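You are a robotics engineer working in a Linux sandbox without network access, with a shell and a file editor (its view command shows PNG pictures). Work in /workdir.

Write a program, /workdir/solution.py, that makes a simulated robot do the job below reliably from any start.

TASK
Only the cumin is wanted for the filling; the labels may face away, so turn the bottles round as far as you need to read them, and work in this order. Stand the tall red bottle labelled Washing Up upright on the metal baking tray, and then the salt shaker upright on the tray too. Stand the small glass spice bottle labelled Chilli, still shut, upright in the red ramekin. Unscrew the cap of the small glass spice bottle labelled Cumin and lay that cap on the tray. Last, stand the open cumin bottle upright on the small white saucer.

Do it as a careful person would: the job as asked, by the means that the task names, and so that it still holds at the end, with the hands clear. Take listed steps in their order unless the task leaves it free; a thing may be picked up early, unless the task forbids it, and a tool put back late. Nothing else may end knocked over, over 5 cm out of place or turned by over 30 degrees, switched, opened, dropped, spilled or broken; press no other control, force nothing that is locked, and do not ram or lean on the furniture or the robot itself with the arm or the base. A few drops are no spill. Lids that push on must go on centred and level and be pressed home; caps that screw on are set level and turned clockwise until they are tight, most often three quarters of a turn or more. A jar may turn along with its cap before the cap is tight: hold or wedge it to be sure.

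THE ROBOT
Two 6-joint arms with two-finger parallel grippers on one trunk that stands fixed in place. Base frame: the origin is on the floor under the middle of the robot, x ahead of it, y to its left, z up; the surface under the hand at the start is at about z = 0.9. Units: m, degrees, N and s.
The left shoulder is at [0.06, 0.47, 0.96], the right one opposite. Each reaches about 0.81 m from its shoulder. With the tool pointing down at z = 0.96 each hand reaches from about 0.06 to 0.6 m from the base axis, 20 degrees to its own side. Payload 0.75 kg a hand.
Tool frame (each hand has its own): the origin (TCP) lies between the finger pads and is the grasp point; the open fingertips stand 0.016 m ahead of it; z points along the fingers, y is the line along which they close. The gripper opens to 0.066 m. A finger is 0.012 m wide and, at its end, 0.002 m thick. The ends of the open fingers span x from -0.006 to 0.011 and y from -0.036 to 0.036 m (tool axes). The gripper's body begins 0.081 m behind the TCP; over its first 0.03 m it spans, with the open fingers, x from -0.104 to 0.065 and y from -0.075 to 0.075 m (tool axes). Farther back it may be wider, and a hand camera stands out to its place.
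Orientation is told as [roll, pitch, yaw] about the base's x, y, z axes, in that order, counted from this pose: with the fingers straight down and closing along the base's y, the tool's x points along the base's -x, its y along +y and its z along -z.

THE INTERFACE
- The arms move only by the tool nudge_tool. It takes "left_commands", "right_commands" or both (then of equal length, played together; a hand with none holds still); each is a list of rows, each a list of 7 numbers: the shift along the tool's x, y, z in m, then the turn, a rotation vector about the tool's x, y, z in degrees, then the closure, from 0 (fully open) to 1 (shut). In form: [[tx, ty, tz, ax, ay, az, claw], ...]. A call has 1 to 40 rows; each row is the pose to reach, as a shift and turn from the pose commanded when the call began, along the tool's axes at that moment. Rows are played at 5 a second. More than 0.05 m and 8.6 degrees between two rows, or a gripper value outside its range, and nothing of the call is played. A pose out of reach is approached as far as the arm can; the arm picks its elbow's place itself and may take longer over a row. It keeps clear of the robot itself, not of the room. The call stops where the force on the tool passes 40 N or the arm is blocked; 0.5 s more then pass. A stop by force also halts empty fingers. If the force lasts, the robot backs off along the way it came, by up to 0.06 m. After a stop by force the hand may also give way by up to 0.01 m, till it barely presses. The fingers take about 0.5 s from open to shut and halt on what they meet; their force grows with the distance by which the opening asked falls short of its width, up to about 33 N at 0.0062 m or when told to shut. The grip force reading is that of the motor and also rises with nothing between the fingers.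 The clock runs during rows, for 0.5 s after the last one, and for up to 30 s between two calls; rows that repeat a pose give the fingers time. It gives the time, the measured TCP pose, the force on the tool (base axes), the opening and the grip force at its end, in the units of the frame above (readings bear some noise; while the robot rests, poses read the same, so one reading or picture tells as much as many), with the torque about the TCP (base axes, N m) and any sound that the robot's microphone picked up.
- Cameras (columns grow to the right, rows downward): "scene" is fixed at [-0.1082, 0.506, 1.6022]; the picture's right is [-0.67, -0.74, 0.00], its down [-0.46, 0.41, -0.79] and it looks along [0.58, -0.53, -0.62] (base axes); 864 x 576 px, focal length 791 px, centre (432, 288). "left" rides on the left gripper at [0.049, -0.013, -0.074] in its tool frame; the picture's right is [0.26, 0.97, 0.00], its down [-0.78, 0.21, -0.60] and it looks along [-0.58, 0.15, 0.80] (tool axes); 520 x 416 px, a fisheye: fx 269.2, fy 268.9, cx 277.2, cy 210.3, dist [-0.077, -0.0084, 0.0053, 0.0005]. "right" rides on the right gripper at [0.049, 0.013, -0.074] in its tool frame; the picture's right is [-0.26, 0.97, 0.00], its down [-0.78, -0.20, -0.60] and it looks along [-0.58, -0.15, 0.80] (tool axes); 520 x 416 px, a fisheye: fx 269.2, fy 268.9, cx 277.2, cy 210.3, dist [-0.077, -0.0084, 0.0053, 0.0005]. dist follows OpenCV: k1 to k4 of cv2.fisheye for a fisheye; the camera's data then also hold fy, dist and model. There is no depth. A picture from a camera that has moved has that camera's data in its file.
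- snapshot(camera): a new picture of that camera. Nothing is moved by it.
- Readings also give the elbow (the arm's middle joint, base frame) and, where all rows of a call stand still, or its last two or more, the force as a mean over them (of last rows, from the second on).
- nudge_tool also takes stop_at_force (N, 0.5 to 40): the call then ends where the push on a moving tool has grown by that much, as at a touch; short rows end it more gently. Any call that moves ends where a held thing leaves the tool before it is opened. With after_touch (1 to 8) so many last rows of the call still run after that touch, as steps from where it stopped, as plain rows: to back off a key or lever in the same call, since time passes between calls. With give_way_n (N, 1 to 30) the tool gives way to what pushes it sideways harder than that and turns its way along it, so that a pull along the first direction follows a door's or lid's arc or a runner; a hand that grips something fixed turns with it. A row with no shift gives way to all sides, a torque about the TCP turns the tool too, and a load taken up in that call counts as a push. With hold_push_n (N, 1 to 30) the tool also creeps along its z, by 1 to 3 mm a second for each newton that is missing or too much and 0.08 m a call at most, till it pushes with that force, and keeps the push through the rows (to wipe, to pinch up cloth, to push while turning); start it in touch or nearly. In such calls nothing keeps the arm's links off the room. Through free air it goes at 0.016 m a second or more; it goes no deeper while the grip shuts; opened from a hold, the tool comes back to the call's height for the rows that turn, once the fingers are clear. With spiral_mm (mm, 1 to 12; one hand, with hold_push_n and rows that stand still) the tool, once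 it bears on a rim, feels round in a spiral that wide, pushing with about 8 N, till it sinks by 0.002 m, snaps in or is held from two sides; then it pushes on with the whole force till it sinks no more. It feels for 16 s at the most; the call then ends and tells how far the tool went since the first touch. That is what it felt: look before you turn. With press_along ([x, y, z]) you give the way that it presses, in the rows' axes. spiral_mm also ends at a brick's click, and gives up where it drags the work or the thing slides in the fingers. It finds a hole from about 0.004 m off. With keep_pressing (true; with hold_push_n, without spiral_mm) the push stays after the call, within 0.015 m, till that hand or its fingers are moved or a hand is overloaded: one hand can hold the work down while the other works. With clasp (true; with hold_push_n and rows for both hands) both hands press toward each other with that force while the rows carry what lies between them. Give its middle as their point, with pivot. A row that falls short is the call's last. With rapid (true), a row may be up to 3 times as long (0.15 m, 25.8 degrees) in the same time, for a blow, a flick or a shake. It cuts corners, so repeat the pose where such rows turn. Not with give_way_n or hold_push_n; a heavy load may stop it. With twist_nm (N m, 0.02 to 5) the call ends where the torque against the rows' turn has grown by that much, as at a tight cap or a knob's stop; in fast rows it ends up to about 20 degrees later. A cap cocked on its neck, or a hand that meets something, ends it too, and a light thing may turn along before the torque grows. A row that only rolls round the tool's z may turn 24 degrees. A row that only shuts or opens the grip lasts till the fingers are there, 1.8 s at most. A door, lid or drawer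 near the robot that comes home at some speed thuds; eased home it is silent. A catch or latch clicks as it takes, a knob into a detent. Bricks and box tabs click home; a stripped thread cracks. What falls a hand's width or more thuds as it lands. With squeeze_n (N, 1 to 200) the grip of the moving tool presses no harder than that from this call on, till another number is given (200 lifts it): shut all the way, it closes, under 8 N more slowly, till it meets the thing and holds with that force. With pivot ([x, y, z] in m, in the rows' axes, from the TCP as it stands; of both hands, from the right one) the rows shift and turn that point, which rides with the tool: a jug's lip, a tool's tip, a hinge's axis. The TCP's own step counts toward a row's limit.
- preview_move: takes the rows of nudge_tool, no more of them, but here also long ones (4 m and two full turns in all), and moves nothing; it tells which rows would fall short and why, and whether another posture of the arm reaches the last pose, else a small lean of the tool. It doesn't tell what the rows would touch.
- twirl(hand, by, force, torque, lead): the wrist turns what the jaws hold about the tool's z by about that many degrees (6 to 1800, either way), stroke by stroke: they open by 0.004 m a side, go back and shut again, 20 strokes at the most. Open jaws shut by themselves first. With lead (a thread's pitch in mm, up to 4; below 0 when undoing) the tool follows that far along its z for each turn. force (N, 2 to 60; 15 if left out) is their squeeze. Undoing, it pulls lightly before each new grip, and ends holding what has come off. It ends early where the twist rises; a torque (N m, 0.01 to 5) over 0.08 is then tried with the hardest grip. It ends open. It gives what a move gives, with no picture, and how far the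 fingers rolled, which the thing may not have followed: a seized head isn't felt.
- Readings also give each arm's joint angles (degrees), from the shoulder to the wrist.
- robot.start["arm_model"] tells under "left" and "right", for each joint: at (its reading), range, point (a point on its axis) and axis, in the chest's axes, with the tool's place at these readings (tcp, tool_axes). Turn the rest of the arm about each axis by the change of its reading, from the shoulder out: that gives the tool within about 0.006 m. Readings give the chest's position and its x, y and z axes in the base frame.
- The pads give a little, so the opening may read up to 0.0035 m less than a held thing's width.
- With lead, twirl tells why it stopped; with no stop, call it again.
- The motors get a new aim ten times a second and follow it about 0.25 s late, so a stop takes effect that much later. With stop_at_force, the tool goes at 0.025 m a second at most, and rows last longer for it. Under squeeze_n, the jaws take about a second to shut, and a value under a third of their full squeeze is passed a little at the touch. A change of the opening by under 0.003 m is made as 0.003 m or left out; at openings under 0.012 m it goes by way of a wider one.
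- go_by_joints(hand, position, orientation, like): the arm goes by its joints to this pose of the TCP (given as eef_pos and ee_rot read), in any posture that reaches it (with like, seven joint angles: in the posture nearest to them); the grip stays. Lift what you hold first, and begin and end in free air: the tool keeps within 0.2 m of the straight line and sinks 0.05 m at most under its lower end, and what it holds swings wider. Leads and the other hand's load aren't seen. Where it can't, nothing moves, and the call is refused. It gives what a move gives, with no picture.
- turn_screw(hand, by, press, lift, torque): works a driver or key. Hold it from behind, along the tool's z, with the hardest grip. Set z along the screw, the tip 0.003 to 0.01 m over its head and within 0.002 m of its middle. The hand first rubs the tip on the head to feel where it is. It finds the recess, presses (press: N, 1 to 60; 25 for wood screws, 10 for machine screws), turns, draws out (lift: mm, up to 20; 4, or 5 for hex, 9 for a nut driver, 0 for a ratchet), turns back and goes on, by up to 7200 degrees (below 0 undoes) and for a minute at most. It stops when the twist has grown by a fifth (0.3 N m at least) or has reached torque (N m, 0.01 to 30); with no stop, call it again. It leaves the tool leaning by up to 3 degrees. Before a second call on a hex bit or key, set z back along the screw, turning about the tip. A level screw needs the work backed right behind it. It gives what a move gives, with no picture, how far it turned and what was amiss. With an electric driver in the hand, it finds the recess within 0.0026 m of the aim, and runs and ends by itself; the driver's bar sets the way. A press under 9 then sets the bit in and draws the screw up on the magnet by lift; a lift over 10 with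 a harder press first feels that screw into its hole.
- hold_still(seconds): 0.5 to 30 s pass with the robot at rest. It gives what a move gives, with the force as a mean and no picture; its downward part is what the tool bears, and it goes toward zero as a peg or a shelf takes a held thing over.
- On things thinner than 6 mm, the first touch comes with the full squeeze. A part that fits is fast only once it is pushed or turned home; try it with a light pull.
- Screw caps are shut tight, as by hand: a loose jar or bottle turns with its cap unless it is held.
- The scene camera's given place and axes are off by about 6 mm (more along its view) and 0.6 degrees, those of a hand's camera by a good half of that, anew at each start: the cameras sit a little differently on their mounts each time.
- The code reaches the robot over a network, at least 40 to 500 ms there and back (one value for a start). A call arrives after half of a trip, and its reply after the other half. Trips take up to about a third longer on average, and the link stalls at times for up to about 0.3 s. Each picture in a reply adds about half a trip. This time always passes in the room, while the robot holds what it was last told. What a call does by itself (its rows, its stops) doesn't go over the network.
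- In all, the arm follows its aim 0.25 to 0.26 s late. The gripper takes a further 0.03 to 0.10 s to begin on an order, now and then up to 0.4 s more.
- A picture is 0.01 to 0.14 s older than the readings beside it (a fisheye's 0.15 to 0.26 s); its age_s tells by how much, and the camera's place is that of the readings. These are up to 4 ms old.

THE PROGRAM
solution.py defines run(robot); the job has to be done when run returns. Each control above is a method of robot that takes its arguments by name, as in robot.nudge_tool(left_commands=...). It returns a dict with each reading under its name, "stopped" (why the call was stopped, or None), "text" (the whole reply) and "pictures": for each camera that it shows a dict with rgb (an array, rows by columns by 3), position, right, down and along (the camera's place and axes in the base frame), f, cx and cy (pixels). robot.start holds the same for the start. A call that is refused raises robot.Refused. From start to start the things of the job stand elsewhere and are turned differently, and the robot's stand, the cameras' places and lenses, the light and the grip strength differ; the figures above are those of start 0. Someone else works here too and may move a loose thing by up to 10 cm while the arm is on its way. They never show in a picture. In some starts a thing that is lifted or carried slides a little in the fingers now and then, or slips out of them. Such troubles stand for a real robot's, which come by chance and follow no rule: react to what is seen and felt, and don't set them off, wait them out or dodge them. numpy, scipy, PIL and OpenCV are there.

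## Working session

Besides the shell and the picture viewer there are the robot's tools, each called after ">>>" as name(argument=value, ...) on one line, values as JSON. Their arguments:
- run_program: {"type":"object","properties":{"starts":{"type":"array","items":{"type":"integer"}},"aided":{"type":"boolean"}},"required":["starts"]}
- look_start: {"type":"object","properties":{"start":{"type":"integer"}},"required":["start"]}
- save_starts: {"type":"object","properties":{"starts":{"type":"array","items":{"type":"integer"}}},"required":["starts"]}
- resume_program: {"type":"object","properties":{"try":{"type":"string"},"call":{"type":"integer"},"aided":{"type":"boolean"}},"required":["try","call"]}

Start 0 reads:
time: 0.0
left_eef_pos: [0.3101, 0.2817, 1.1609]
left_ee_rot: [0.3, 0.4, 0.0]
left_ft_force: [0.3, -0.5, 0.0]
left_ft_torque: [0.02, 0.02, 0.01]
left_width: 0.0659
left_gripper_force: 0.1
left_joint angles: [36.9, -5.5, 0.0, 76.8, 0.1, 109.2, 37.0]
left_elbow: [0.0838, 0.452, 1.264]
right_eef_pos: [0.3007, -0.4703, 1.158]
right_ee_rot: [-0.1, 0.5, 0.1]
right_ft_force: [0.2, -1.3, -0.5]
right_ft_torque: [0.03, -0.06, -0.03]
right_width: 0.0659
right_gripper_force: 0.0
right_joint angles: [0.0, -19.2, 0.0, 90.8, -0.1, 109.0, -0.2]
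right_elbow: [0.018, -0.4701, 1.263]
chest position: [0.0002, 0.0, 0.9602]
chest axes: [[1.0, 0.0, 0.0], [0.0, 1.0, 0.0], [0.0, 0.0, 1.0]]
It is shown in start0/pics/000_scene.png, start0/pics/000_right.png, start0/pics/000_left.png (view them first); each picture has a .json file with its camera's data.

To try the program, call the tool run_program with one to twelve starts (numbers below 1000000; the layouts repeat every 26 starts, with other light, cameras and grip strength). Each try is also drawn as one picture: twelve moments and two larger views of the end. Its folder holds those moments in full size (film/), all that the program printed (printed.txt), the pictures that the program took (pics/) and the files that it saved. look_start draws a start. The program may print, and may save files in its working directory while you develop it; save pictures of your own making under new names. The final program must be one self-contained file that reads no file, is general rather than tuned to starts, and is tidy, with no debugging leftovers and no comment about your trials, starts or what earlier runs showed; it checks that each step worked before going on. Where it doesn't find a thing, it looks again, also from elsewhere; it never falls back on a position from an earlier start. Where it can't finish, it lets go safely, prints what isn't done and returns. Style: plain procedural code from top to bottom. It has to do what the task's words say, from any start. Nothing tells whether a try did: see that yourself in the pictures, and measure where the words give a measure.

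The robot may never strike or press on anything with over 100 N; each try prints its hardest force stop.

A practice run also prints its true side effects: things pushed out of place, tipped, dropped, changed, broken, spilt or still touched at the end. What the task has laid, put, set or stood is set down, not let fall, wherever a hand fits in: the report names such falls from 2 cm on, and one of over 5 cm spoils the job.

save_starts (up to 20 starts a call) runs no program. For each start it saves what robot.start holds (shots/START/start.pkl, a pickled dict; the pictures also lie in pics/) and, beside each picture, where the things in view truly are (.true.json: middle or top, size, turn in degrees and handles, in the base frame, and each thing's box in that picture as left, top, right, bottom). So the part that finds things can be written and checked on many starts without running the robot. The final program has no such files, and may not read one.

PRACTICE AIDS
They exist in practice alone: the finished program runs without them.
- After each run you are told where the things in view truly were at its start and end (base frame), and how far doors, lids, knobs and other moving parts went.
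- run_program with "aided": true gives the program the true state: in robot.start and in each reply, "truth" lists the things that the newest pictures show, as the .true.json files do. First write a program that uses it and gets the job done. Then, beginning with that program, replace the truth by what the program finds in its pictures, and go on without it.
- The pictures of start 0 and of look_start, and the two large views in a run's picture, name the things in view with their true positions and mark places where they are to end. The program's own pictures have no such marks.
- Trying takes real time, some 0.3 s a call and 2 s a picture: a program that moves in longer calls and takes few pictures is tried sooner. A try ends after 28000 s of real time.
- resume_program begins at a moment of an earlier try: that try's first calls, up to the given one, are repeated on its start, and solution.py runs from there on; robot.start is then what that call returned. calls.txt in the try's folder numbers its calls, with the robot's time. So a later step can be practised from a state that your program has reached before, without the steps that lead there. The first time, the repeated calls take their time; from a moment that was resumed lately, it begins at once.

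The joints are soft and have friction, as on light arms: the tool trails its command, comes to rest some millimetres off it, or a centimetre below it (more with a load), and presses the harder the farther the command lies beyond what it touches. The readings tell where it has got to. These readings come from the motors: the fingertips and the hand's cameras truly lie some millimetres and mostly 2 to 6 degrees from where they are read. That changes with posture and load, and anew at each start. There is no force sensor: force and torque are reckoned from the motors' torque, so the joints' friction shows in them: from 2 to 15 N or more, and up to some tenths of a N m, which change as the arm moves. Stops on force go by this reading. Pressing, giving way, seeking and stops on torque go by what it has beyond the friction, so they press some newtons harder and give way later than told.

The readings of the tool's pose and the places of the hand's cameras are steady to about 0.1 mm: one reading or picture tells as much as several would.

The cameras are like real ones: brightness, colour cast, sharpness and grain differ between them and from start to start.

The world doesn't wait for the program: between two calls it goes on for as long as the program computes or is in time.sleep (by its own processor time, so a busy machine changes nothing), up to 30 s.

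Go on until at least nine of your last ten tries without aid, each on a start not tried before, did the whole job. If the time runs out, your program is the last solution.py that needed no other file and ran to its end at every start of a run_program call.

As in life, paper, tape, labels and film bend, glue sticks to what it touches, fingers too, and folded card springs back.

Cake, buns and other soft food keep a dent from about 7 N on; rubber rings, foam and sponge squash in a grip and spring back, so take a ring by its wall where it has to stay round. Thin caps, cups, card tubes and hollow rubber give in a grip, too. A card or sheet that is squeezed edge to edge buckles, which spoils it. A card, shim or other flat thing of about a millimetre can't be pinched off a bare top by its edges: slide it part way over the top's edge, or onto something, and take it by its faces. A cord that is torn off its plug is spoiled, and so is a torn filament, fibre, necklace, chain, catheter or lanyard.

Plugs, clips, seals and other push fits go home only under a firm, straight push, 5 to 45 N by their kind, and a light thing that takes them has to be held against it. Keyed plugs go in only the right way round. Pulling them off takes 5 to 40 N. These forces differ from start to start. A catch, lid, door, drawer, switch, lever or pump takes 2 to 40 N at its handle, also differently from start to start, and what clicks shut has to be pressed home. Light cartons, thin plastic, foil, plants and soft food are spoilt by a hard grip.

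```bash
cd /workdir; ls -laR . | head -50; nproc; free -g; python3 -c "import cv2, numpy, scipy; print(cv2.__version__, numpy.__version__, scipy.__version__)"; pip list 2>/dev/null
```

```text
.:
total 16
drwxr-xr-x  4 agent agent 4096 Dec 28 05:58 .
drwxr-xr-x 22 root  root  4096 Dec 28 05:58 ..
drwxr-xr-x  2 agent agent 4096 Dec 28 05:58 pics
drwxr-xr-x  3 agent agent 4096 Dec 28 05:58 start0

./pics:
total 8
drwxr-xr-x 2 agent agent 4096 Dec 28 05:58 .
drwxr-xr-x 4 agent agent 4096 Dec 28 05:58 ..

./start0:
total 12
drwxr-xr-x 3 agent agent 4096 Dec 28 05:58 .
drwxr-xr-x 4 agent agent 4096 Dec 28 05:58 ..
drwxr-xr-x 2 agent agent 4096 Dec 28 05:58 pics

./start0/pics:
total 1404
drwxr-xr-x 2 agent agent   4096 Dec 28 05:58 .
drwxr-xr-x 3 agent agent   4096 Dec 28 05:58 ..
-rw-r--r-- 1 agent agent    271 Jan  1  1970 000_left.json
-rw-r--r-- 1 agent agent 315080 Jan  1  1970 000_left.png
-rw-r--r-- 1 agent agent    276 Jan  1  1970 000_right.json
-rw-r--r-- 1 agent agent 314564 Jan  1  1970 000_right.png
-rw-r--r-- 1 agent agent    198 Jan  1  1970 000_scene.json
-rw-r--r-- 1 agent agent 785169 Jan  1  1970 000_scene.png
2
               total        used        free      shared  buff/cache   available
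Mem:               3           0           3           0           0           3
Swap:              0           0           0
4.12.0 2.3.5 1.16.1
```

View /workdir/start0/pics/000_scene.png

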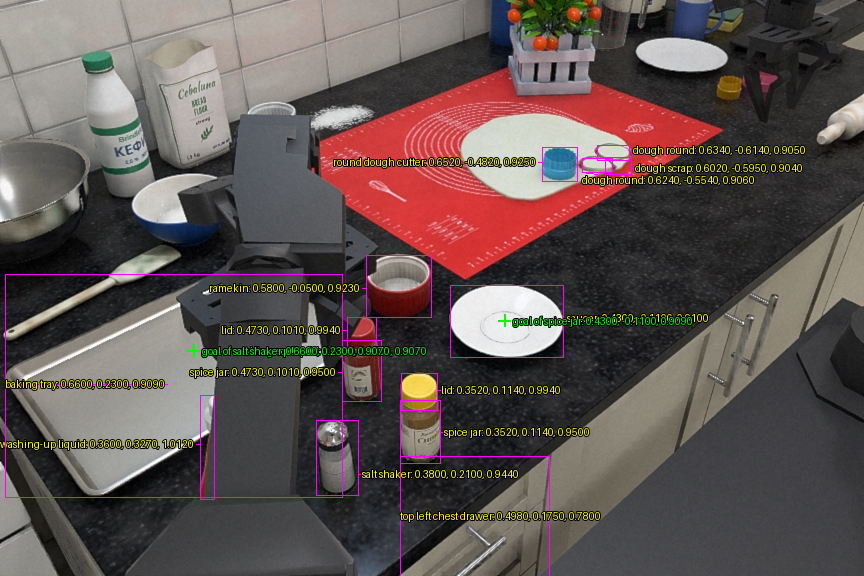

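View /workdir/start0/pics/000_right.png

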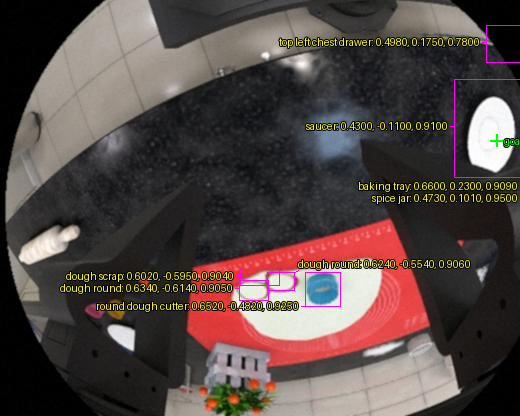

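View /workdir/start0/pics/000_left.png

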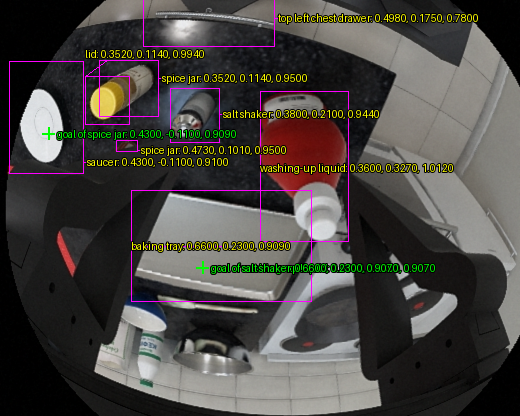

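>>> save_starts(starts=[0,1,2,3,4,5,6,7,8,9,10,11,12,13,14,15,16,17,18,19])

```text
shots/0: start.pkl, pics/000_scene.true.json, pics/000_right.true.json, pics/000_left.true.json
shots/1: start.pkl, pics/000_scene.true.json, pics/000_right.true.json, pics/000_left.true.json
shots/2: start.pkl, pics/000_scene.true.json, pics/000_right.true.json, pics/000_left.true.json
shots/3: start.pkl, pics/000_scene.true.json, pics/000_right.true.json, pics/000_left.true.json
shots/4: start.pkl, pics/000_scene.true.json, pics/000_right.true.json, pics/000_left.true.json
shots/5: start.pkl, pics/000_scene.true.json, pics/000_right.true.json, pics/000_left.true.json
shots/6: start.pkl, pics/000_scene.true.json, pics/000_right.true.json, pics/000_left.true.json
shots/7: start.pkl, pics/000_scene.true.json, pics/000_right.true.json, pics/000_left.true.json
shots/8: start.pkl, pics/000_scene.true.json, pics/000_right.true.json, pics/000_left.true.json
shots/9: start.pkl, pics/000_scene.true.json, pics/000_right.true.json, pics/000_left.true.json
shots/10: start.pkl, pics/000_scene.true.json, pics/000_right.true.json, pics/000_left.true.json
shots/11: start.pkl, pics/000_scene.true.json, pics/000_right.true.json, pics/000_left.true.json
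shots/12: start.pkl, pics/000_scene.true.json, pics/000_right.true.json, pics/000_left.true.json
shots/13: start.pkl, pics/000_scene.true.json, pics/000_right.true.json, pics/000_left.true.json
shots/14: start.pkl, pics/000_scene.true.json, pics/000_right.true.json, pics/000_left.true.json
shots/15: start.pkl, pics/000_scene.true.json, pics/000_right.true.json, pics/000_left.true.json
shots/16: start.pkl, pics/000_scene.true.json, pics/000_right.true.json, pics/000_left.true.json
shots/17: start.pkl, pics/000_scene.true.json, pics/000_right.true.json, pics/000_left.true.json
shots/18: start.pkl, pics/000_scene.true.json, pics/000_right.true.json, pics/000_left.true.json
shots/19: start.pkl, pics/000_scene.true.json, pics/000_right.true.json, pics/000_left.true.json
```

```bash
cd /workdir; cat start0/pics/*.json; ls -R shots | head -30
```

```text
{"position": [0.2623, 0.2676, 1.2339], "right": [-0.2562, 0.9666, 0.006], "down": [0.7799, 0.203, 0.592], "along": [0.5709, 0.1564, -0.8059], "f": 269.2, "cx": 277.2, "cy": 210.3, "fy": 268.9, "dist": [-0.077, -0.0084, 0.0053, 0.0005], "model": "fisheye", "age_s": 0.226}{"position": [0.2534, -0.4574, 1.233], "right": [0.2546, 0.9671, -0.0043], "down": [0.7811, -0.2031, 0.5904], "along": [0.5701, -0.1537, -0.8071], "f": 269.2, "cx": 277.2, "cy": 210.3, "fy": 268.9, "dist": [-0.077, -0.0084, 0.0053, 0.0005], "model": "fisheye", "age_s": 0.255}{"position": [-0.1082, 0.506, 1.6022], "right": [-0.6704, -0.742, 0.0], "down": [-0.4584, 0.4142, -0.7863], "along": [0.5834, -0.5272, -0.6178], "f": 791.3, "cx": 432.0, "cy": 288.0, "age_s": 0.089}shots:
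0
1
10
11
12
13
14
15
16
17
18
19
2
3
4
5
6
7
8
9

shots/0:
pics
start.pkl

shots/0/pics:
000_left.json
000_left.png
000_left.true.json
```

>>> save_starts(starts=[20,21,22,23,24,25,26,27,28,29,30,31,32,33,34,35,36,37,38,39])

```text
shots/20: start.pkl, pics/000_scene.true.json, pics/000_right.true.json, pics/000_left.true.json
shots/21: start.pkl, pics/000_scene.true.json, pics/000_right.true.json, pics/000_left.true.json
shots/22: start.pkl, pics/000_scene.true.json, pics/000_right.true.json, pics/000_left.true.json
shots/23: start.pkl, pics/000_scene.true.json, pics/000_right.true.json, pics/000_left.true.json
shots/24: start.pkl, pics/000_scene.true.json, pics/000_right.true.json, pics/000_left.true.json
shots/25: start.pkl, pics/000_scene.true.json, pics/000_right.true.json, pics/000_left.true.json
shots/26: start.pkl, pics/000_scene.true.json, pics/000_right.true.json, pics/000_left.true.json
shots/27: start.pkl, pics/000_scene.true.json, pics/000_right.true.json, pics/000_left.true.json
shots/28: start.pkl, pics/000_scene.true.json, pics/000_right.true.json, pics/000_left.true.json
shots/29: start.pkl, pics/000_scene.true.json, pics/000_right.true.json, pics/000_left.true.json
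shots/30: start.pkl, pics/000_scene.true.json, pics/000_right.true.json, pics/000_left.true.json
shots/31: start.pkl, pics/000_scene.true.json, pics/000_right.true.json, pics/000_left.true.json
shots/32: start.pkl, pics/000_scene.true.json, pics/000_right.true.json, pics/000_left.true.json
shots/33: start.pkl, pics/000_scene.true.json, pics/000_right.true.json, pics/000_left.true.json
shots/34: start.pkl, pics/000_scene.true.json, pics/000_right.true.json, pics/000_left.true.json
shots/35: start.pkl, pics/000_scene.true.json, pics/000_right.true.json, pics/000_left.true.json
shots/36: start.pkl, pics/000_scene.true.json, pics/000_right.true.json, pics/000_left.true.json
shots/37: start.pkl, pics/000_scene.true.json, pics/000_right.true.json, pics/000_left.true.json
shots/38: start.pkl, pics/000_scene.true.json, pics/000_right.true.json, pics/000_left.true.json
shots/39: start.pkl, pics/000_scene.true.json, pics/000_right.true.json, pics/000_left.true.json
```

```bash
cd /workdir; cat shots/0/pics/000_scene.true.json; echo; cat shots/0/pics/000_left.true.json; echo; python3 -c "
import pickle
d=pickle.load(open('shots/0/start.pkl','rb'))
for k,v in d.items():
    if k!='pictures': print(k, ':', v)
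for k,v in d['pictures'].items(): print(k, {a:(b if a!='rgb' else b.shape) for a,b in v.items()})
"
```

```text
{"time_s": 0.0, "things": [{"name": "washing-up liquid", "centre": [0.36, 0.327, 1.012], "size": [0.078, 0.05, 0.225], "yaw": 112.0, "tilt": 0, "foot_top_z": [0.9, 1.125], "box": [200, 395, 214, 499]}, {"name": "baking tray", "centre": [0.66, 0.23, 0.909], "size": [0.39, 0.27, 0.018], "yaw": -90.0, "tilt": 0, "foot_top_z": [0.9, 0.918], "box": [5, 274, 342, 497]}, {"name": "salt shaker", "centre": [0.38, 0.21, 0.944], "size": [0.042, 0.042, 0.088], "yaw": 90.0, "tilt": 0, "foot_top_z": [0.9, 0.988], "box": [316, 420, 358, 495]}, {"name": "spice jar", "centre": [0.473, 0.101, 0.95], "size": [0.043, 0.043, 0.1], "yaw": 132.0, "tilt": 0, "foot_top_z": [0.9, 1.0], "box": [342, 340, 381, 401]}, {"name": "ramekin", "centre": [0.58, -0.05, 0.923], "size": [0.09, 0.088, 0.046], "yaw": -90.0, "tilt": 0, "foot_top_z": [0.9, 0.946], "box": [366, 255, 431, 317]}, {"name": "spice jar", "centre": [0.352, 0.114, 0.95], "size": [0.043, 0.043, 0.1], "yaw": -95.0, "tilt": 0, "foot_top_z": [0.9, 1.0], "box": [400, 400, 440, 463]}, {"name": "saucer", "centre": [0.43, -0.11, 0.91], "size": [0.15, 0.148, 0.02], "yaw": -90.0, "tilt": 0, "foot_top_z": [0.9, 0.92], "box": [450, 285, 563, 357]}, {"name": "lid", "centre": [0.352, 0.114, 0.994], "size": [0.039, 0.039, 0.018], "yaw": -95.0, "tilt": 0, "foot_top_z": [0.985, 1.003], "box": [401, 373, 437, 410]}, {"name": "lid", "centre": [0.473, 0.101, 0.994], "size": [0.039, 0.039, 0.018], "yaw": 132.0, "tilt": 0, "foot_top_z": [0.985, 1.003], "box": [347, 317, 376, 349]}, {"name": "dough scrap", "centre": [0.602, -0.595, 0.904], "corners": [[0.606, -0.629, 0.907], [0.618, -0.584, 0.901], [0.591, -0.57, 0.901], [0.605, -0.629, 0.907]], "top_z":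 0.907, "box": [605, 157, 631, 174]}, {"name": "dough round", "centre": [0.624, -0.554, 0.906], "corners": [[0.645, -0.538, 0.909], [0.61, -0.532, 0.907], [0.604, -0.569, 0.91], [0.638, -0.575, 0.909]], "top_z": 0.915, "box": [582, 158, 612, 172]}, {"name": "round dough cutter", "centre": [0.652, -0.482, 0.925], "size": [0.061, 0.061, 0.034], "yaw": -83.0, "tilt": 0, "foot_top_z": [0.908, 0.942], "box": [542, 147, 577, 181]}, {"name": "top left chest drawer", "centre": [0.498, 0.175, 0.78], "handles": [[0.252, 0.175, 0.797]], "moves": "slides", "axis": [-1.0, 0.0, 0.0], "now": 0.0, "shut_open": [0.0, 0.475], "box": [400, 456, 549, 576]}, {"name": "dough round", "centre": [0.634, -0.614, 0.905], "corners": [[0.655, -0.631, 0.901], [0.656, -0.596, 0.901], [0.615, -0.594, 0.901], [0.614, -0.634, 0.901]], "top_z": 0.909, "box": [597, 145, 629, 160]}]}
{"time_s": 0.0, "things": [{"name": "washing-up liquid", "centre": [0.36, 0.327, 1.012], "size": [0.078, 0.05, 0.225], "yaw": 112.0, "tilt": 0, "foot_top_z": [0.9, 1.125], "box": [260, 91, 348, 241]}, {"name": "baking tray", "centre": [0.66, 0.23, 0.909], "size": [0.39, 0.27, 0.018], "yaw": -90.0, "tilt": 0, "foot_top_z": [0.9, 0.918], "box": [131, 190, 311, 301]}, {"name": "salt shaker", "centre": [0.38, 0.21, 0.944], "size": [0.042, 0.042, 0.088], "yaw": 90.0, "tilt": 0, "foot_top_z": [0.9, 0.988], "box": [170, 88, 219, 142]}, {"name": "spice jar", "centre": [0.473, 0.101, 0.95], "size": [0.043, 0.043, 0.1], "yaw": 132.0, "tilt": 0, "foot_top_z": [0.9, 1.0], "box": [116, 140, 137, 151]}, {"name": "ramekin", "centre": [0.58, -0.05, 0.923], "size": [0.09, 0.088, 0.046], "yaw": -90.0, "tilt": 0, "foot_top_z": [0.9, 0.946]}, {"name": "spice jar", "centre": [0.352, 0.114, 0.95], "size": [0.043, 0.043, 0.1], "yaw": -95.0, "tilt": 0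, "foot_top_z": [0.9, 1.0], "box": [99, 60, 158, 116]}, {"name": "saucer", "centre": [0.43, -0.11, 0.91], "size": [0.15, 0.148, 0.02], "yaw": -90.0, "tilt": 0, "foot_top_z": [0.9, 0.92], "box": [9, 61, 83, 173]}, {"name": "lid", "centre": [0.352, 0.114, 0.994], "size": [0.039, 0.039, 0.018], "yaw": -95.0, "tilt": 0, "foot_top_z": [0.985, 1.003], "box": [85, 76, 129, 124]}, {"name": "lid", "centre": [0.473, 0.101, 0.994], "size": [0.039, 0.039, 0.018], "yaw": 132.0, "tilt": 0, "foot_top_z": [0.985, 1.003]}, {"name": "dough scrap", "centre": [0.602, -0.595, 0.904], "corners": [[0.606, -0.629, 0.907], [0.618, -0.584, 0.901], [0.591, -0.57, 0.901], [0.605, -0.629, 0.907]], "top_z": 0.907}, {"name": "dough round", "centre": [0.624, -0.554, 0.906], "corners": [[0.645, -0.538, 0.909], [0.61, -0.532, 0.907], [0.604, -0.569, 0.91], [0.638, -0.575, 0.909]], "top_z": 0.915}, {"name": "round dough cutter", "centre": [0.652, -0.482, 0.925], "size": [0.061, 0.061, 0.034], "yaw": -83.0, "tilt": 0, "foot_top_z": [0.908, 0.942]}, {"name": "top left chest drawer", "centre": [0.498, 0.175, 0.78], "handles": [[0.252, 0.175, 0.797]], "moves": "slides", "axis": [-1.0, 0.0, 0.0], "now": 0.0, "shut_open": [0.0, 0.475], "box": [143, -6, 274, 46]}, {"name": "dough round", "centre": [0.634, -0.614, 0.905], "corners": [[0.655, -0.631, 0.901], [0.656, -0.596, 0.901], [0.615, -0.594, 0.901], [0.614, -0.634, 0.901]], "top_z": 0.909}]}
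stopped : None
text : time: 0.0
left_eef_pos: [0.3101, 0.2817, 1.1609]
left_ee_rot: [0.3, 0.4, 0.0]
left_ft_force: [0.3, -0.5, 0.0]
left_ft_torque: [0.02, 0.02, 0.01]
left_width: 0.0659
left_gripper_force: 0.1
left_joint angles: [36.9, -5.5, 0.0, 76.8, 0.1, 109.2, 37.0]
left_elbow: [0.0838, 0.452, 1.264]
right_eef_pos: [0.3007, -0.4703, 1.158]
right_ee_rot: [-0.1, 0.5, 0.1]
right_ft_force: [0.2, -1.3, -0.5]
right_ft_torque: [0.03, -0.06, -0.03]
right_width: 0.0659
right_gripper_force: 0.0
right_joint angles: [0.0, -19.2, 0.0, 90.8, -0.1, 109.0, -0.2]
right_elbow: [0.018, -0.4701, 1.263]
chest position: [0.0002, 0.0, 0.9602]
chest axes: [[1.0, 0.0, 0.0], [0.0, 1.0, 0.0], [0.0, 0.0, 1.0]]
time : 0.0
left_eef_pos : [0.3101, 0.2817, 1.1609]
left_ee_rot : [0.3, 0.4, 0.0]
left_ft_force : [0.3, -0.5, 0.0]
left_ft_torque : [0.02, 0.02, 0.01]
left_width : 0.0659
left_gripper_force : 0.1
left_joint angles : [36.9, -5.5, 0.0, 76.8, 0.1, 109.2, 37.0]
left_elbow : [0.0838, 0.452, 1.264]
right_eef_pos : [0.3007, -0.4703, 1.158]
right_ee_rot : [-0.1, 0.5, 0.1]
right_ft_force : [0.2, -1.3, -0.5]
right_ft_torque : [0.03, -0.06, -0.03]
right_width : 0.0659
right_gripper_force : 0.0
right_joint angles : [0.0, -19.2, 0.0, 90.8, -0.1, 109.0, -0.2]
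right_elbow : [0.018, -0.4701, 1.263]
chest position : [0.0002, 0.0, 0.9602]
chest axes : [[1.0, 0.0, 0.0], [0.0, 1.0, 0.0], [0.0, 0.0, 1.0]]
arm_model : {'left': {'at': [36.93, -5.48, 0.0, 76.81, 0.08, 109.21, 36.95], 'range': [[-175.0, 175.0], [-104.0, 70.0], [0.0, 0.0], [2.0, 178.0], [-175.0, 175.0], [-105.0, 126.0], [-175.0, 175.0]], 'point': [[0.06, 0.47, -0.048], [0.06, 0.47, 0.0], [0.06, 0.47, 0.0], [0.0845, 0.4516, 0.3043], [0.236, 0.3378, 0.3683], [0.3117, 0.2808, 0.4003], [0.3108, 0.2813, 0.2956]], 'axis': [[0.0, 0.0, -1.0], [0.6008, 0.7994, 0.0], [0.0, 0.0, 0.0], [0.6008, 0.7994, 0.0], [-0.7573, 0.5692, -0.3201], [0.6012, 0.7991, -0.0014], [0.0084, -0.0046, 1.0]], 'slides': [False, False, False, False, False, False, False], 'tcp': [0.3101, 0.2818, 0.2006], 'tool_axes': [[-1.0, -0.0008, 0.0077], [-0.0007, 1.0, 0.0046], [-0.0077, 0.0046, -1.0]]}, 'right': {'at': [0.01, -19.16, 0.0, 90.76, -0.12, 108.97, -0.21], 'range': [[-175.0, 175.0], [-104.0, 70.0], [0.0, 0.0], [2.0, 178.0], [-175.0, 175.0], [-105.0, 126.0], [-175.0, 175.0]], 'point': [[0.06, -0.47, -0.0481], [0.06, -0.47, 0.0], [0.06, -0.47, 0.0], [0.0178, -0.47, 0.3029], [0.2075, -0.47, 0.3661], [0.3024, -0.47, 0.3976], [0.3014, -0.4702, 0.2929]], 'axis': [[0.0, 0.0, 1.0], [-0.0001, 1.0, 0.0], [0.0, 0.0, 0.0], [-0.0001, 1.0, 0.0], [0.9489, 0.0001, 0.3157], [0.0005, 1.0, -0.002], [-0.0099, -0.002, -1.0]], 'slides': [False, False, False, False, False, False, False], 'tcp': [0.3005, -0.4704, 0.1979], 'tool_axes': [[-1.0, -0.0023, 0.0091], [-0.0023, 1.0, -0.0019], [-0.0091, -0.002, -1.0]]}}
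scene {'position': array([-0.1082,  0.506 ,  1.6022]), 'right': array([-0.6704, -0.742 ,  0.    ]), 'down': array([-0.4584,  0.4142, -0.7863]), 'along': array([ 0.5834, -0.5272, -0.6178]), 'f': 791.3, 'cx': 432.0, 'cy': 288.0, 'age_s': 0.089, 'rgb': (576, 864, 3)}
right {'position': array([ 0.2534, -0.4574,  1.233 ]), 'right': array([ 0.2546,  0.9671, -0.0043]), 'down': array([ 0.7811, -0.2031,  0.5904]), 'along': array([ 0.5701, -0.1537, -0.8071]), 'f': 269.2, 'cx': 277.2, 'cy': 210.3, 'fy': 268.9, 'dist': array([-0.077 , -0.0084,  0.0053,  0.0005]), 'model': 'fisheye', 'age_s': 0.255, 'rgb': (416, 520, 3)}
left {'position': array([0.2623, 0.2676, 1.2339]), 'right': array([-0.2562,  0.9666,  0.006 ]), 'down': array([0.7799, 0.203 , 0.592 ]), 'along': array([ 0.5709,  0.1564, -0.8059]), 'f': 269.2, 'cx': 277.2, 'cy': 210.3, 'fy': 268.9, 'dist': array([-0.077 , -0.0084,  0.0053,  0.0005]), 'model': 'fisheye', 'age_s': 0.226, 'rgb': (416, 520, 3)}
```

```bash
cd /workdir; mkdir -p tmp; cat > tmp/mont.py <<'E'
import sys, cv2, numpy as np
def mont(paths, out, cols, scale=1.0, labels=None):
    ims=[]
    for i,p in enumerate(paths):
        im=cv2.imread(p) if isinstance(p,str) else p.copy()
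        if scale!=1: im=cv2.resize(im,None,fx=scale,fy=scale,interpolation=cv2.INTER_AREA if scale<1 else cv2.INTER_CUBIC)
        l=labels[i] if labels else (p[-28:] if isinstance(p,str) else str(i))
        cv2.putText(im,str(l),(3,14),0,0.45,(0,0,0),3);cv2.putText(im,str(l),(3,14),0,0.45,(0,255,255),1)
        ims.append(im)
    h=max(i.shape[0] for i in ims);w=max(i.shape[1] for i in ims)
    rows=(len(ims)+cols-1)//cols
    M=np.zeros((rows*h,cols*w,3),np.uint8)
    for k,im in enumerate(ims):
        M[k//cols*h:k//cols*h+im.shape[0],k%cols*w:k%cols*w+im.shape[1]]=im
    cv2.imwrite(out,M)
if __name__=='__main__':
    mont(sys.argv[4:],sys.argv[1],int(sys.argv[2]),float(sys.argv[3]))
E
python3 tmp/mont.py tmp/a.png 3 0.75 shots/{0,1,2,3,4,5,6,7,8}/pics/000_scene.png
python3 - <<'E'
import json,pickle
for s in range(40):
    T={}
    seen=[]
    for c in ['scene','left','right']:
        for t in json.load(open(f'/workdir/shots/{s}/pics/000_{c}.true.json'))['things']:
            k=(t['name'],tuple(t['centre']))
            if k not in seen and t['name'] in('washing-up liquid','baking tray','salt shaker','spice jar','ramekin','saucer'):
                seen.append(k); T.setdefault(t['name'],[]).append((t['centre'][0],t['centre'][1],t['yaw']))
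    d=pickle.load(open(f'/workdir/shots/{s}/start.pkl','rb'))
    print(s,' '.join(f"{k[:4]}{v}" for k,v in sorted(T.items())))
E
```

```text
0 baki[(0.66, 0.23, -90.0)] rame[(0.58, -0.05, -90.0)] salt[(0.38, 0.21, 90.0)] sauc[(0.43, -0.11, -90.0)] spic[(0.473, 0.101, 132.0), (0.352, 0.114, -95.0)] wash[(0.36, 0.327, 112.0)]
1 baki[(0.66, 0.23, -90.0)] rame[(0.58, -0.05, -90.0)] salt[(0.38, 0.21, 90.0)] sauc[(0.43, -0.11, -90.0)] spic[(0.351, 0.145, 93.0), (0.471, 0.181, 41.0)] wash[(0.44, 0.339, -53.0)]
2 baki[(0.66, 0.23, -90.0)] rame[(0.58, -0.05, -90.0)] salt[(0.38, 0.21, 90.0)] sauc[(0.43, -0.11, -90.0)] spic[(0.319, 0.042, 153.0), (0.448, 0.154, -72.0)] wash[(0.371, 0.367, 177.0)]
3 baki[(0.66, 0.23, -90.0)] rame[(0.58, -0.05, -90.0)] salt[(0.38, 0.21, 90.0)] sauc[(0.43, -0.11, -90.0)] spic[(0.317, 0.015, 174.0), (0.429, 0.063, 166.0)] wash[(0.433, 0.401, -7.0)]
4 baki[(0.66, 0.23, -90.0)] rame[(0.58, -0.05, -90.0)] salt[(0.38, 0.21, 90.0)] sauc[(0.43, -0.11, -90.0)] spic[(0.428, 0.059, -9.0), (0.362, 0.144, 127.0)] wash[(0.31, 0.379, -48.0)]
5 baki[(0.66, 0.23, -90.0)] rame[(0.58, -0.05, -90.0)] salt[(0.38, 0.21, 90.0)] sauc[(0.43, -0.11, -90.0)] spic[(0.299, 0.032, -154.0), (0.446, 0.19, -171.0)] wash[(0.334, 0.38, -70.0)]
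6 baki[(0.66, 0.23, -90.0)] rame[(0.58, -0.05, -90.0)] salt[(0.38, 0.21, 90.0)] sauc[(0.43, -0.11, -90.0)] spic[(0.297, -0.057, -45.0), (0.355, 0.074, -82.0)] wash[(0.429, 0.378, 78.0)]
7 baki[(0.66, 0.23, -90.0)] rame[(0.58, -0.05, -90.0)] salt[(0.38, 0.21, 90.0)] sauc[(0.43, -0.11, -90.0)] spic[(0.415, 0.047, -50.0), (0.483, 0.228, 119.0)] wash[(0.439, 0.343, 119.0)]
8 baki[(0.66, 0.23, -90.0)] rame[(0.58, -0.05, -90.0)] salt[(0.38, 0.21, 90.0)] sauc[(0.43, -0.11, -90.0)] spic[(0.364, 0.134, -101.0), (0.416, 0.029, -114.0)] wash[(0.375, 0.302, 96.0)]
9 baki[(0.66, 0.23, -90.0)] rame[(0.58, -0.05, -90.0)] salt[(0.38, 0.21, 90.0)] sauc[(0.43, -0.11, -90.0)] spic[(0.404, 0.067, 23.0), (0.467, 0.182, -27.0)] wash[(0.353, 0.325, 82.0)]
10 baki[(0.66, 0.23, -90.0)] rame[(0.58, -0.05, -90.0)] salt[(0.38, 0.21, 90.0)] sauc[(0.43, -0.11, -90.0)] spic[(0.317, -0.068, -161.0), (0.386, 0.121, -68.0)] wash[(0.46, 0.34, -106.0)]
11 baki[(0.66, 0.23, -90.0)] rame[(0.58, -0.05, -90.0)] salt[(0.38, 0.21, 90.0)] sauc[(0.43, -0.11, -90.0)] spic[(0.328, 0.133, -140.0), (0.457, 0.17, -105.0)] wash[(0.404, 0.302, -54.0)]
12 baki[(0.71, 0.18, -90.0)] rame[(0.63, -0.1, -90.0)] salt[(0.43, 0.16, 90.0)] sauc[(0.48, -0.16, -90.0)] spic[(0.368, -0.007, -51.0), (0.523, 0.165, 73.0)] wash[(0.342, 0.201, 66.0)]
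13 baki[(0.66, 0.28, -90.0)] rame[(0.58, 0.0, -90.0)] salt[(0.38, 0.26, 90.0)] sauc[(0.43, -0.06, -90.0)] spic[(0.362, 0.14, -172.0), (0.448, 0.24, -5.0)] wash[(0.346, 0.429, -134.0)]
14 baki[(0.71, 0.23, -90.0)] rame[(0.63, -0.05, -90.0)] salt[(0.43, 0.21, 90.0)] sauc[(0.48, -0.11, -90.0)] spic[(0.335, -0.061, -43.0), (0.533, 0.202, -179.0)] wash[(0.422, 0.374, -148.0)]
15 baki[(0.71, 0.23, -90.0)] rame[(0.63, -0.05, -90.0)] salt[(0.43, 0.21, 90.0)] sauc[(0.48, -0.11, -90.0)] spic[(0.521, 0.055, 121.0), (0.395, 0.116, -178.0)] wash[(0.373, 0.327, -57.0)]
16 baki[(0.66, 0.23, -90.0)] rame[(0.58, -0.05, -90.0)] salt[(0.38, 0.21, 90.0)] sauc[(0.43, -0.11, -90.0)] spic[(0.433, 0.014, 180.0), (0.42, 0.146, -138.0)] wash[(0.427, 0.293, -39.0)]
17 baki[(0.66, 0.28, -90.0)] rame[(0.58, 0.0, -90.0)] salt[(0.38, 0.26, 90.0)] sauc[(0.43, -0.06, -90.0)] spic[(0.407, 0.084, 56.0), (0.345, 0.196, -41.0)] wash[(0.338, 0.43, -82.0)]
18 baki[(0.71, 0.18, -90.0)] rame[(0.63, -0.1, -90.0)] salt[(0.43, 0.16, 90.0)] sauc[(0.48, -0.16, -90.0)] spic[(0.411, -0.045, -79.0), (0.523, 0.144, -56.0)] wash[(0.516, 0.336, -16.0)]
19 baki[(0.71, 0.18, -90.0)] rame[(0.63, -0.1, -90.0)] salt[(0.43, 0.16, 90.0)] sauc[(0.48, -0.16, -90.0)] spic[(0.499, 0.026, 43.0), (0.515, 0.112, 74.0)] wash[(0.49, 0.301, 69.0)]
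20 baki[(0.71, 0.18, -90.0)] rame[(0.63, -0.1, -90.0)] salt[(0.43, 0.16, 90.0)] sauc[(0.48, -0.16, -90.0)] spic[(0.394, 0.081, -131.0), (0.478, 0.061, 20.0)] wash[(0.37, 0.344, -118.0)]
21 baki[(0.71, 0.28, -90.0)] rame[(0.63, 0.0, -90.0)] salt[(0.43, 0.26, 90.0)] sauc[(0.48, -0.06, -90.0)] spic[(0.404, 0.098, 46.0), (0.411, 0.194, 167.0)] wash[(0.433, 0.365, 131.0)]
22 baki[(0.66, 0.23, -90.0)] rame[(0.58, -0.05, -90.0)] salt[(0.38, 0.21, 90.0)] sauc[(0.43, -0.11, -90.0)] spic[(0.3, 0.069, -68.0), (0.471, 0.022, -81.0)] wash[(0.338, 0.307, -67.0)]
23 baki[(0.66, 0.23, -90.0)] rame[(0.58, -0.05, -90.0)] salt[(0.38, 0.21, 90.0)] sauc[(0.43, -0.11, -90.0)] spic[(0.341, 0.016, 72.0), (0.322, 0.125, 41.0)] wash[(0.335, 0.288, -137.0)]
24 baki[(0.66, 0.23, -90.0)] rame[(0.58, -0.05, -90.0)] salt[(0.38, 0.21, 90.0)] sauc[(0.43, -0.11, -90.0)] spic[(0.313, 0.147, 18.0), (0.438, 0.127, 107.0)] wash[(0.461, 0.364, 7.0)]
25 baki[(0.71, 0.18, -90.0)] rame[(0.63, -0.1, -90.0)] salt[(0.43, 0.16, 90.0)] sauc[(0.48, -0.16, -90.0)] spic[(0.517, -0.044, -154.0), (0.494, 0.097, -59.0)] wash[(0.434, 0.28, -5.0)]
26 baki[(0.66, 0.23, -90.0)] rame[(0.58, -0.05, -90.0)] salt[(0.38, 0.21, 90.0)] sauc[(0.43, -0.11, -90.0)] spic[(0.473, 0.101, 132.0), (0.352, 0.114, -95.0)] wash[(0.36, 0.327, 112.0)]
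27 baki[(0.66, 0.23, -90.0)] rame[(0.58, -0.05, -90.0)] salt[(0.38, 0.21, 90.0)] sauc[(0.43, -0.11, -90.0)] spic[(0.351, 0.145, 93.0), (0.471, 0.181, 41.0)] wash[(0.44, 0.339, -53.0)]
28 baki[(0.66, 0.23, -90.0)] rame[(0.58, -0.05, -90.0)] salt[(0.38, 0.21, 90.0)] sauc[(0.43, -0.11, -90.0)] spic[(0.319, 0.042, 153.0), (0.448, 0.154, -72.0)] wash[(0.371, 0.367, 177.0)]
29 baki[(0.66, 0.23, -90.0)] rame[(0.58, -0.05, -90.0)] salt[(0.38, 0.21, 90.0)] sauc[(0.43, -0.11, -90.0)] spic[(0.317, 0.015, 174.0), (0.429, 0.063, 166.0)] wash[(0.433, 0.401, -7.0)]
30 baki[(0.66, 0.23, -90.0)] rame[(0.58, -0.05, -90.0)] salt[(0.38, 0.21, 90.0)] sauc[(0.43, -0.11, -90.0)] spic[(0.428, 0.059, -9.0), (0.362, 0.144, 127.0)] wash[(0.31, 0.379, -48.0)]
31 baki[(0.66, 0.23, -90.0)] rame[(0.58, -0.05, -90.0)] salt[(0.38, 0.21, 90.0)] sauc[(0.43, -0.11, -90.0)] spic[(0.299, 0.032, -154.0), (0.446, 0.19, -171.0)] wash[(0.334, 0.38, -70.0)]
32 baki[(0.66, 0.23, -90.0)] rame[(0.58, -0.05, -90.0)] salt[(0.38, 0.21, 90.0)] sauc[(0.43, -0.11, -90.0)] spic[(0.297, -0.057, -45.0), (0.355, 0.074, -82.0)] wash[(0.429, 0.378, 78.0)]
33 baki[(0.66, 0.23, -90.0)] rame[(0.58, -0.05, -90.0)] salt[(0.38, 0.21, 90.0)] sauc[(0.43, -0.11, -90.0)] spic[(0.415, 0.047, -50.0), (0.483, 0.228, 119.0)] wash[(0.439, 0.343, 119.0)]
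34 baki[(0.66, 0.23, -90.0)] rame[(0.58, -0.05, -90.0)] salt[(0.38, 0.21, 90.0)] sauc[(0.43, -0.11, -90.0)] spic[(0.364, 0.134, -101.0), (0.416, 0.029, -114.0)] wash[(0.375, 0.302, 96.0)]
35 baki[(0.66, 0.23, -90.0)] rame[(0.58, -0.05, -90.0)] salt[(0.38, 0.21, 90.0)] sauc[(0.43, -0.11, -90.0)] spic[(0.404, 0.067, 23.0), (0.467, 0.182, -27.0)] wash[(0.353, 0.325, 82.0)]
36 baki[(0.66, 0.23, -90.0)] rame[(0.58, -0.05, -90.0)] salt[(0.38, 0.21, 90.0)] sauc[(0.43, -0.11, -90.0)] spic[(0.317, -0.068, -161.0), (0.386, 0.121, -68.0)] wash[(0.46, 0.34, -106.0)]
37 baki[(0.66, 0.23, -90.0)] rame[(0.58, -0.05, -90.0)] salt[(0.38, 0.21, 90.0)] sauc[(0.43, -0.11, -90.0)] spic[(0.328, 0.133, -140.0), (0.457, 0.17, -105.0)] wash[(0.404, 0.302, -54.0)]
38 baki[(0.71, 0.18, -90.0)] rame[(0.63, -0.1, -90.0)] salt[(0.43, 0.16, 90.0)] sauc[(0.48, -0.16, -90.0)] spic[(0.368, -0.007, -51.0), (0.523, 0.165, 73.0)] wash[(0.342, 0.201, 66.0)]
39 baki[(0.66, 0.28, -90.0)] rame[(0.58, 0.0, -90.0)] salt[(0.38, 0.26, 90.0)] sauc[(0.43, -0.06, -90.0)] spic[(0.362, 0.14, -172.0), (0.448, 0.24, -5.0)] wash[(0.346, 0.429, -134.0)]
```

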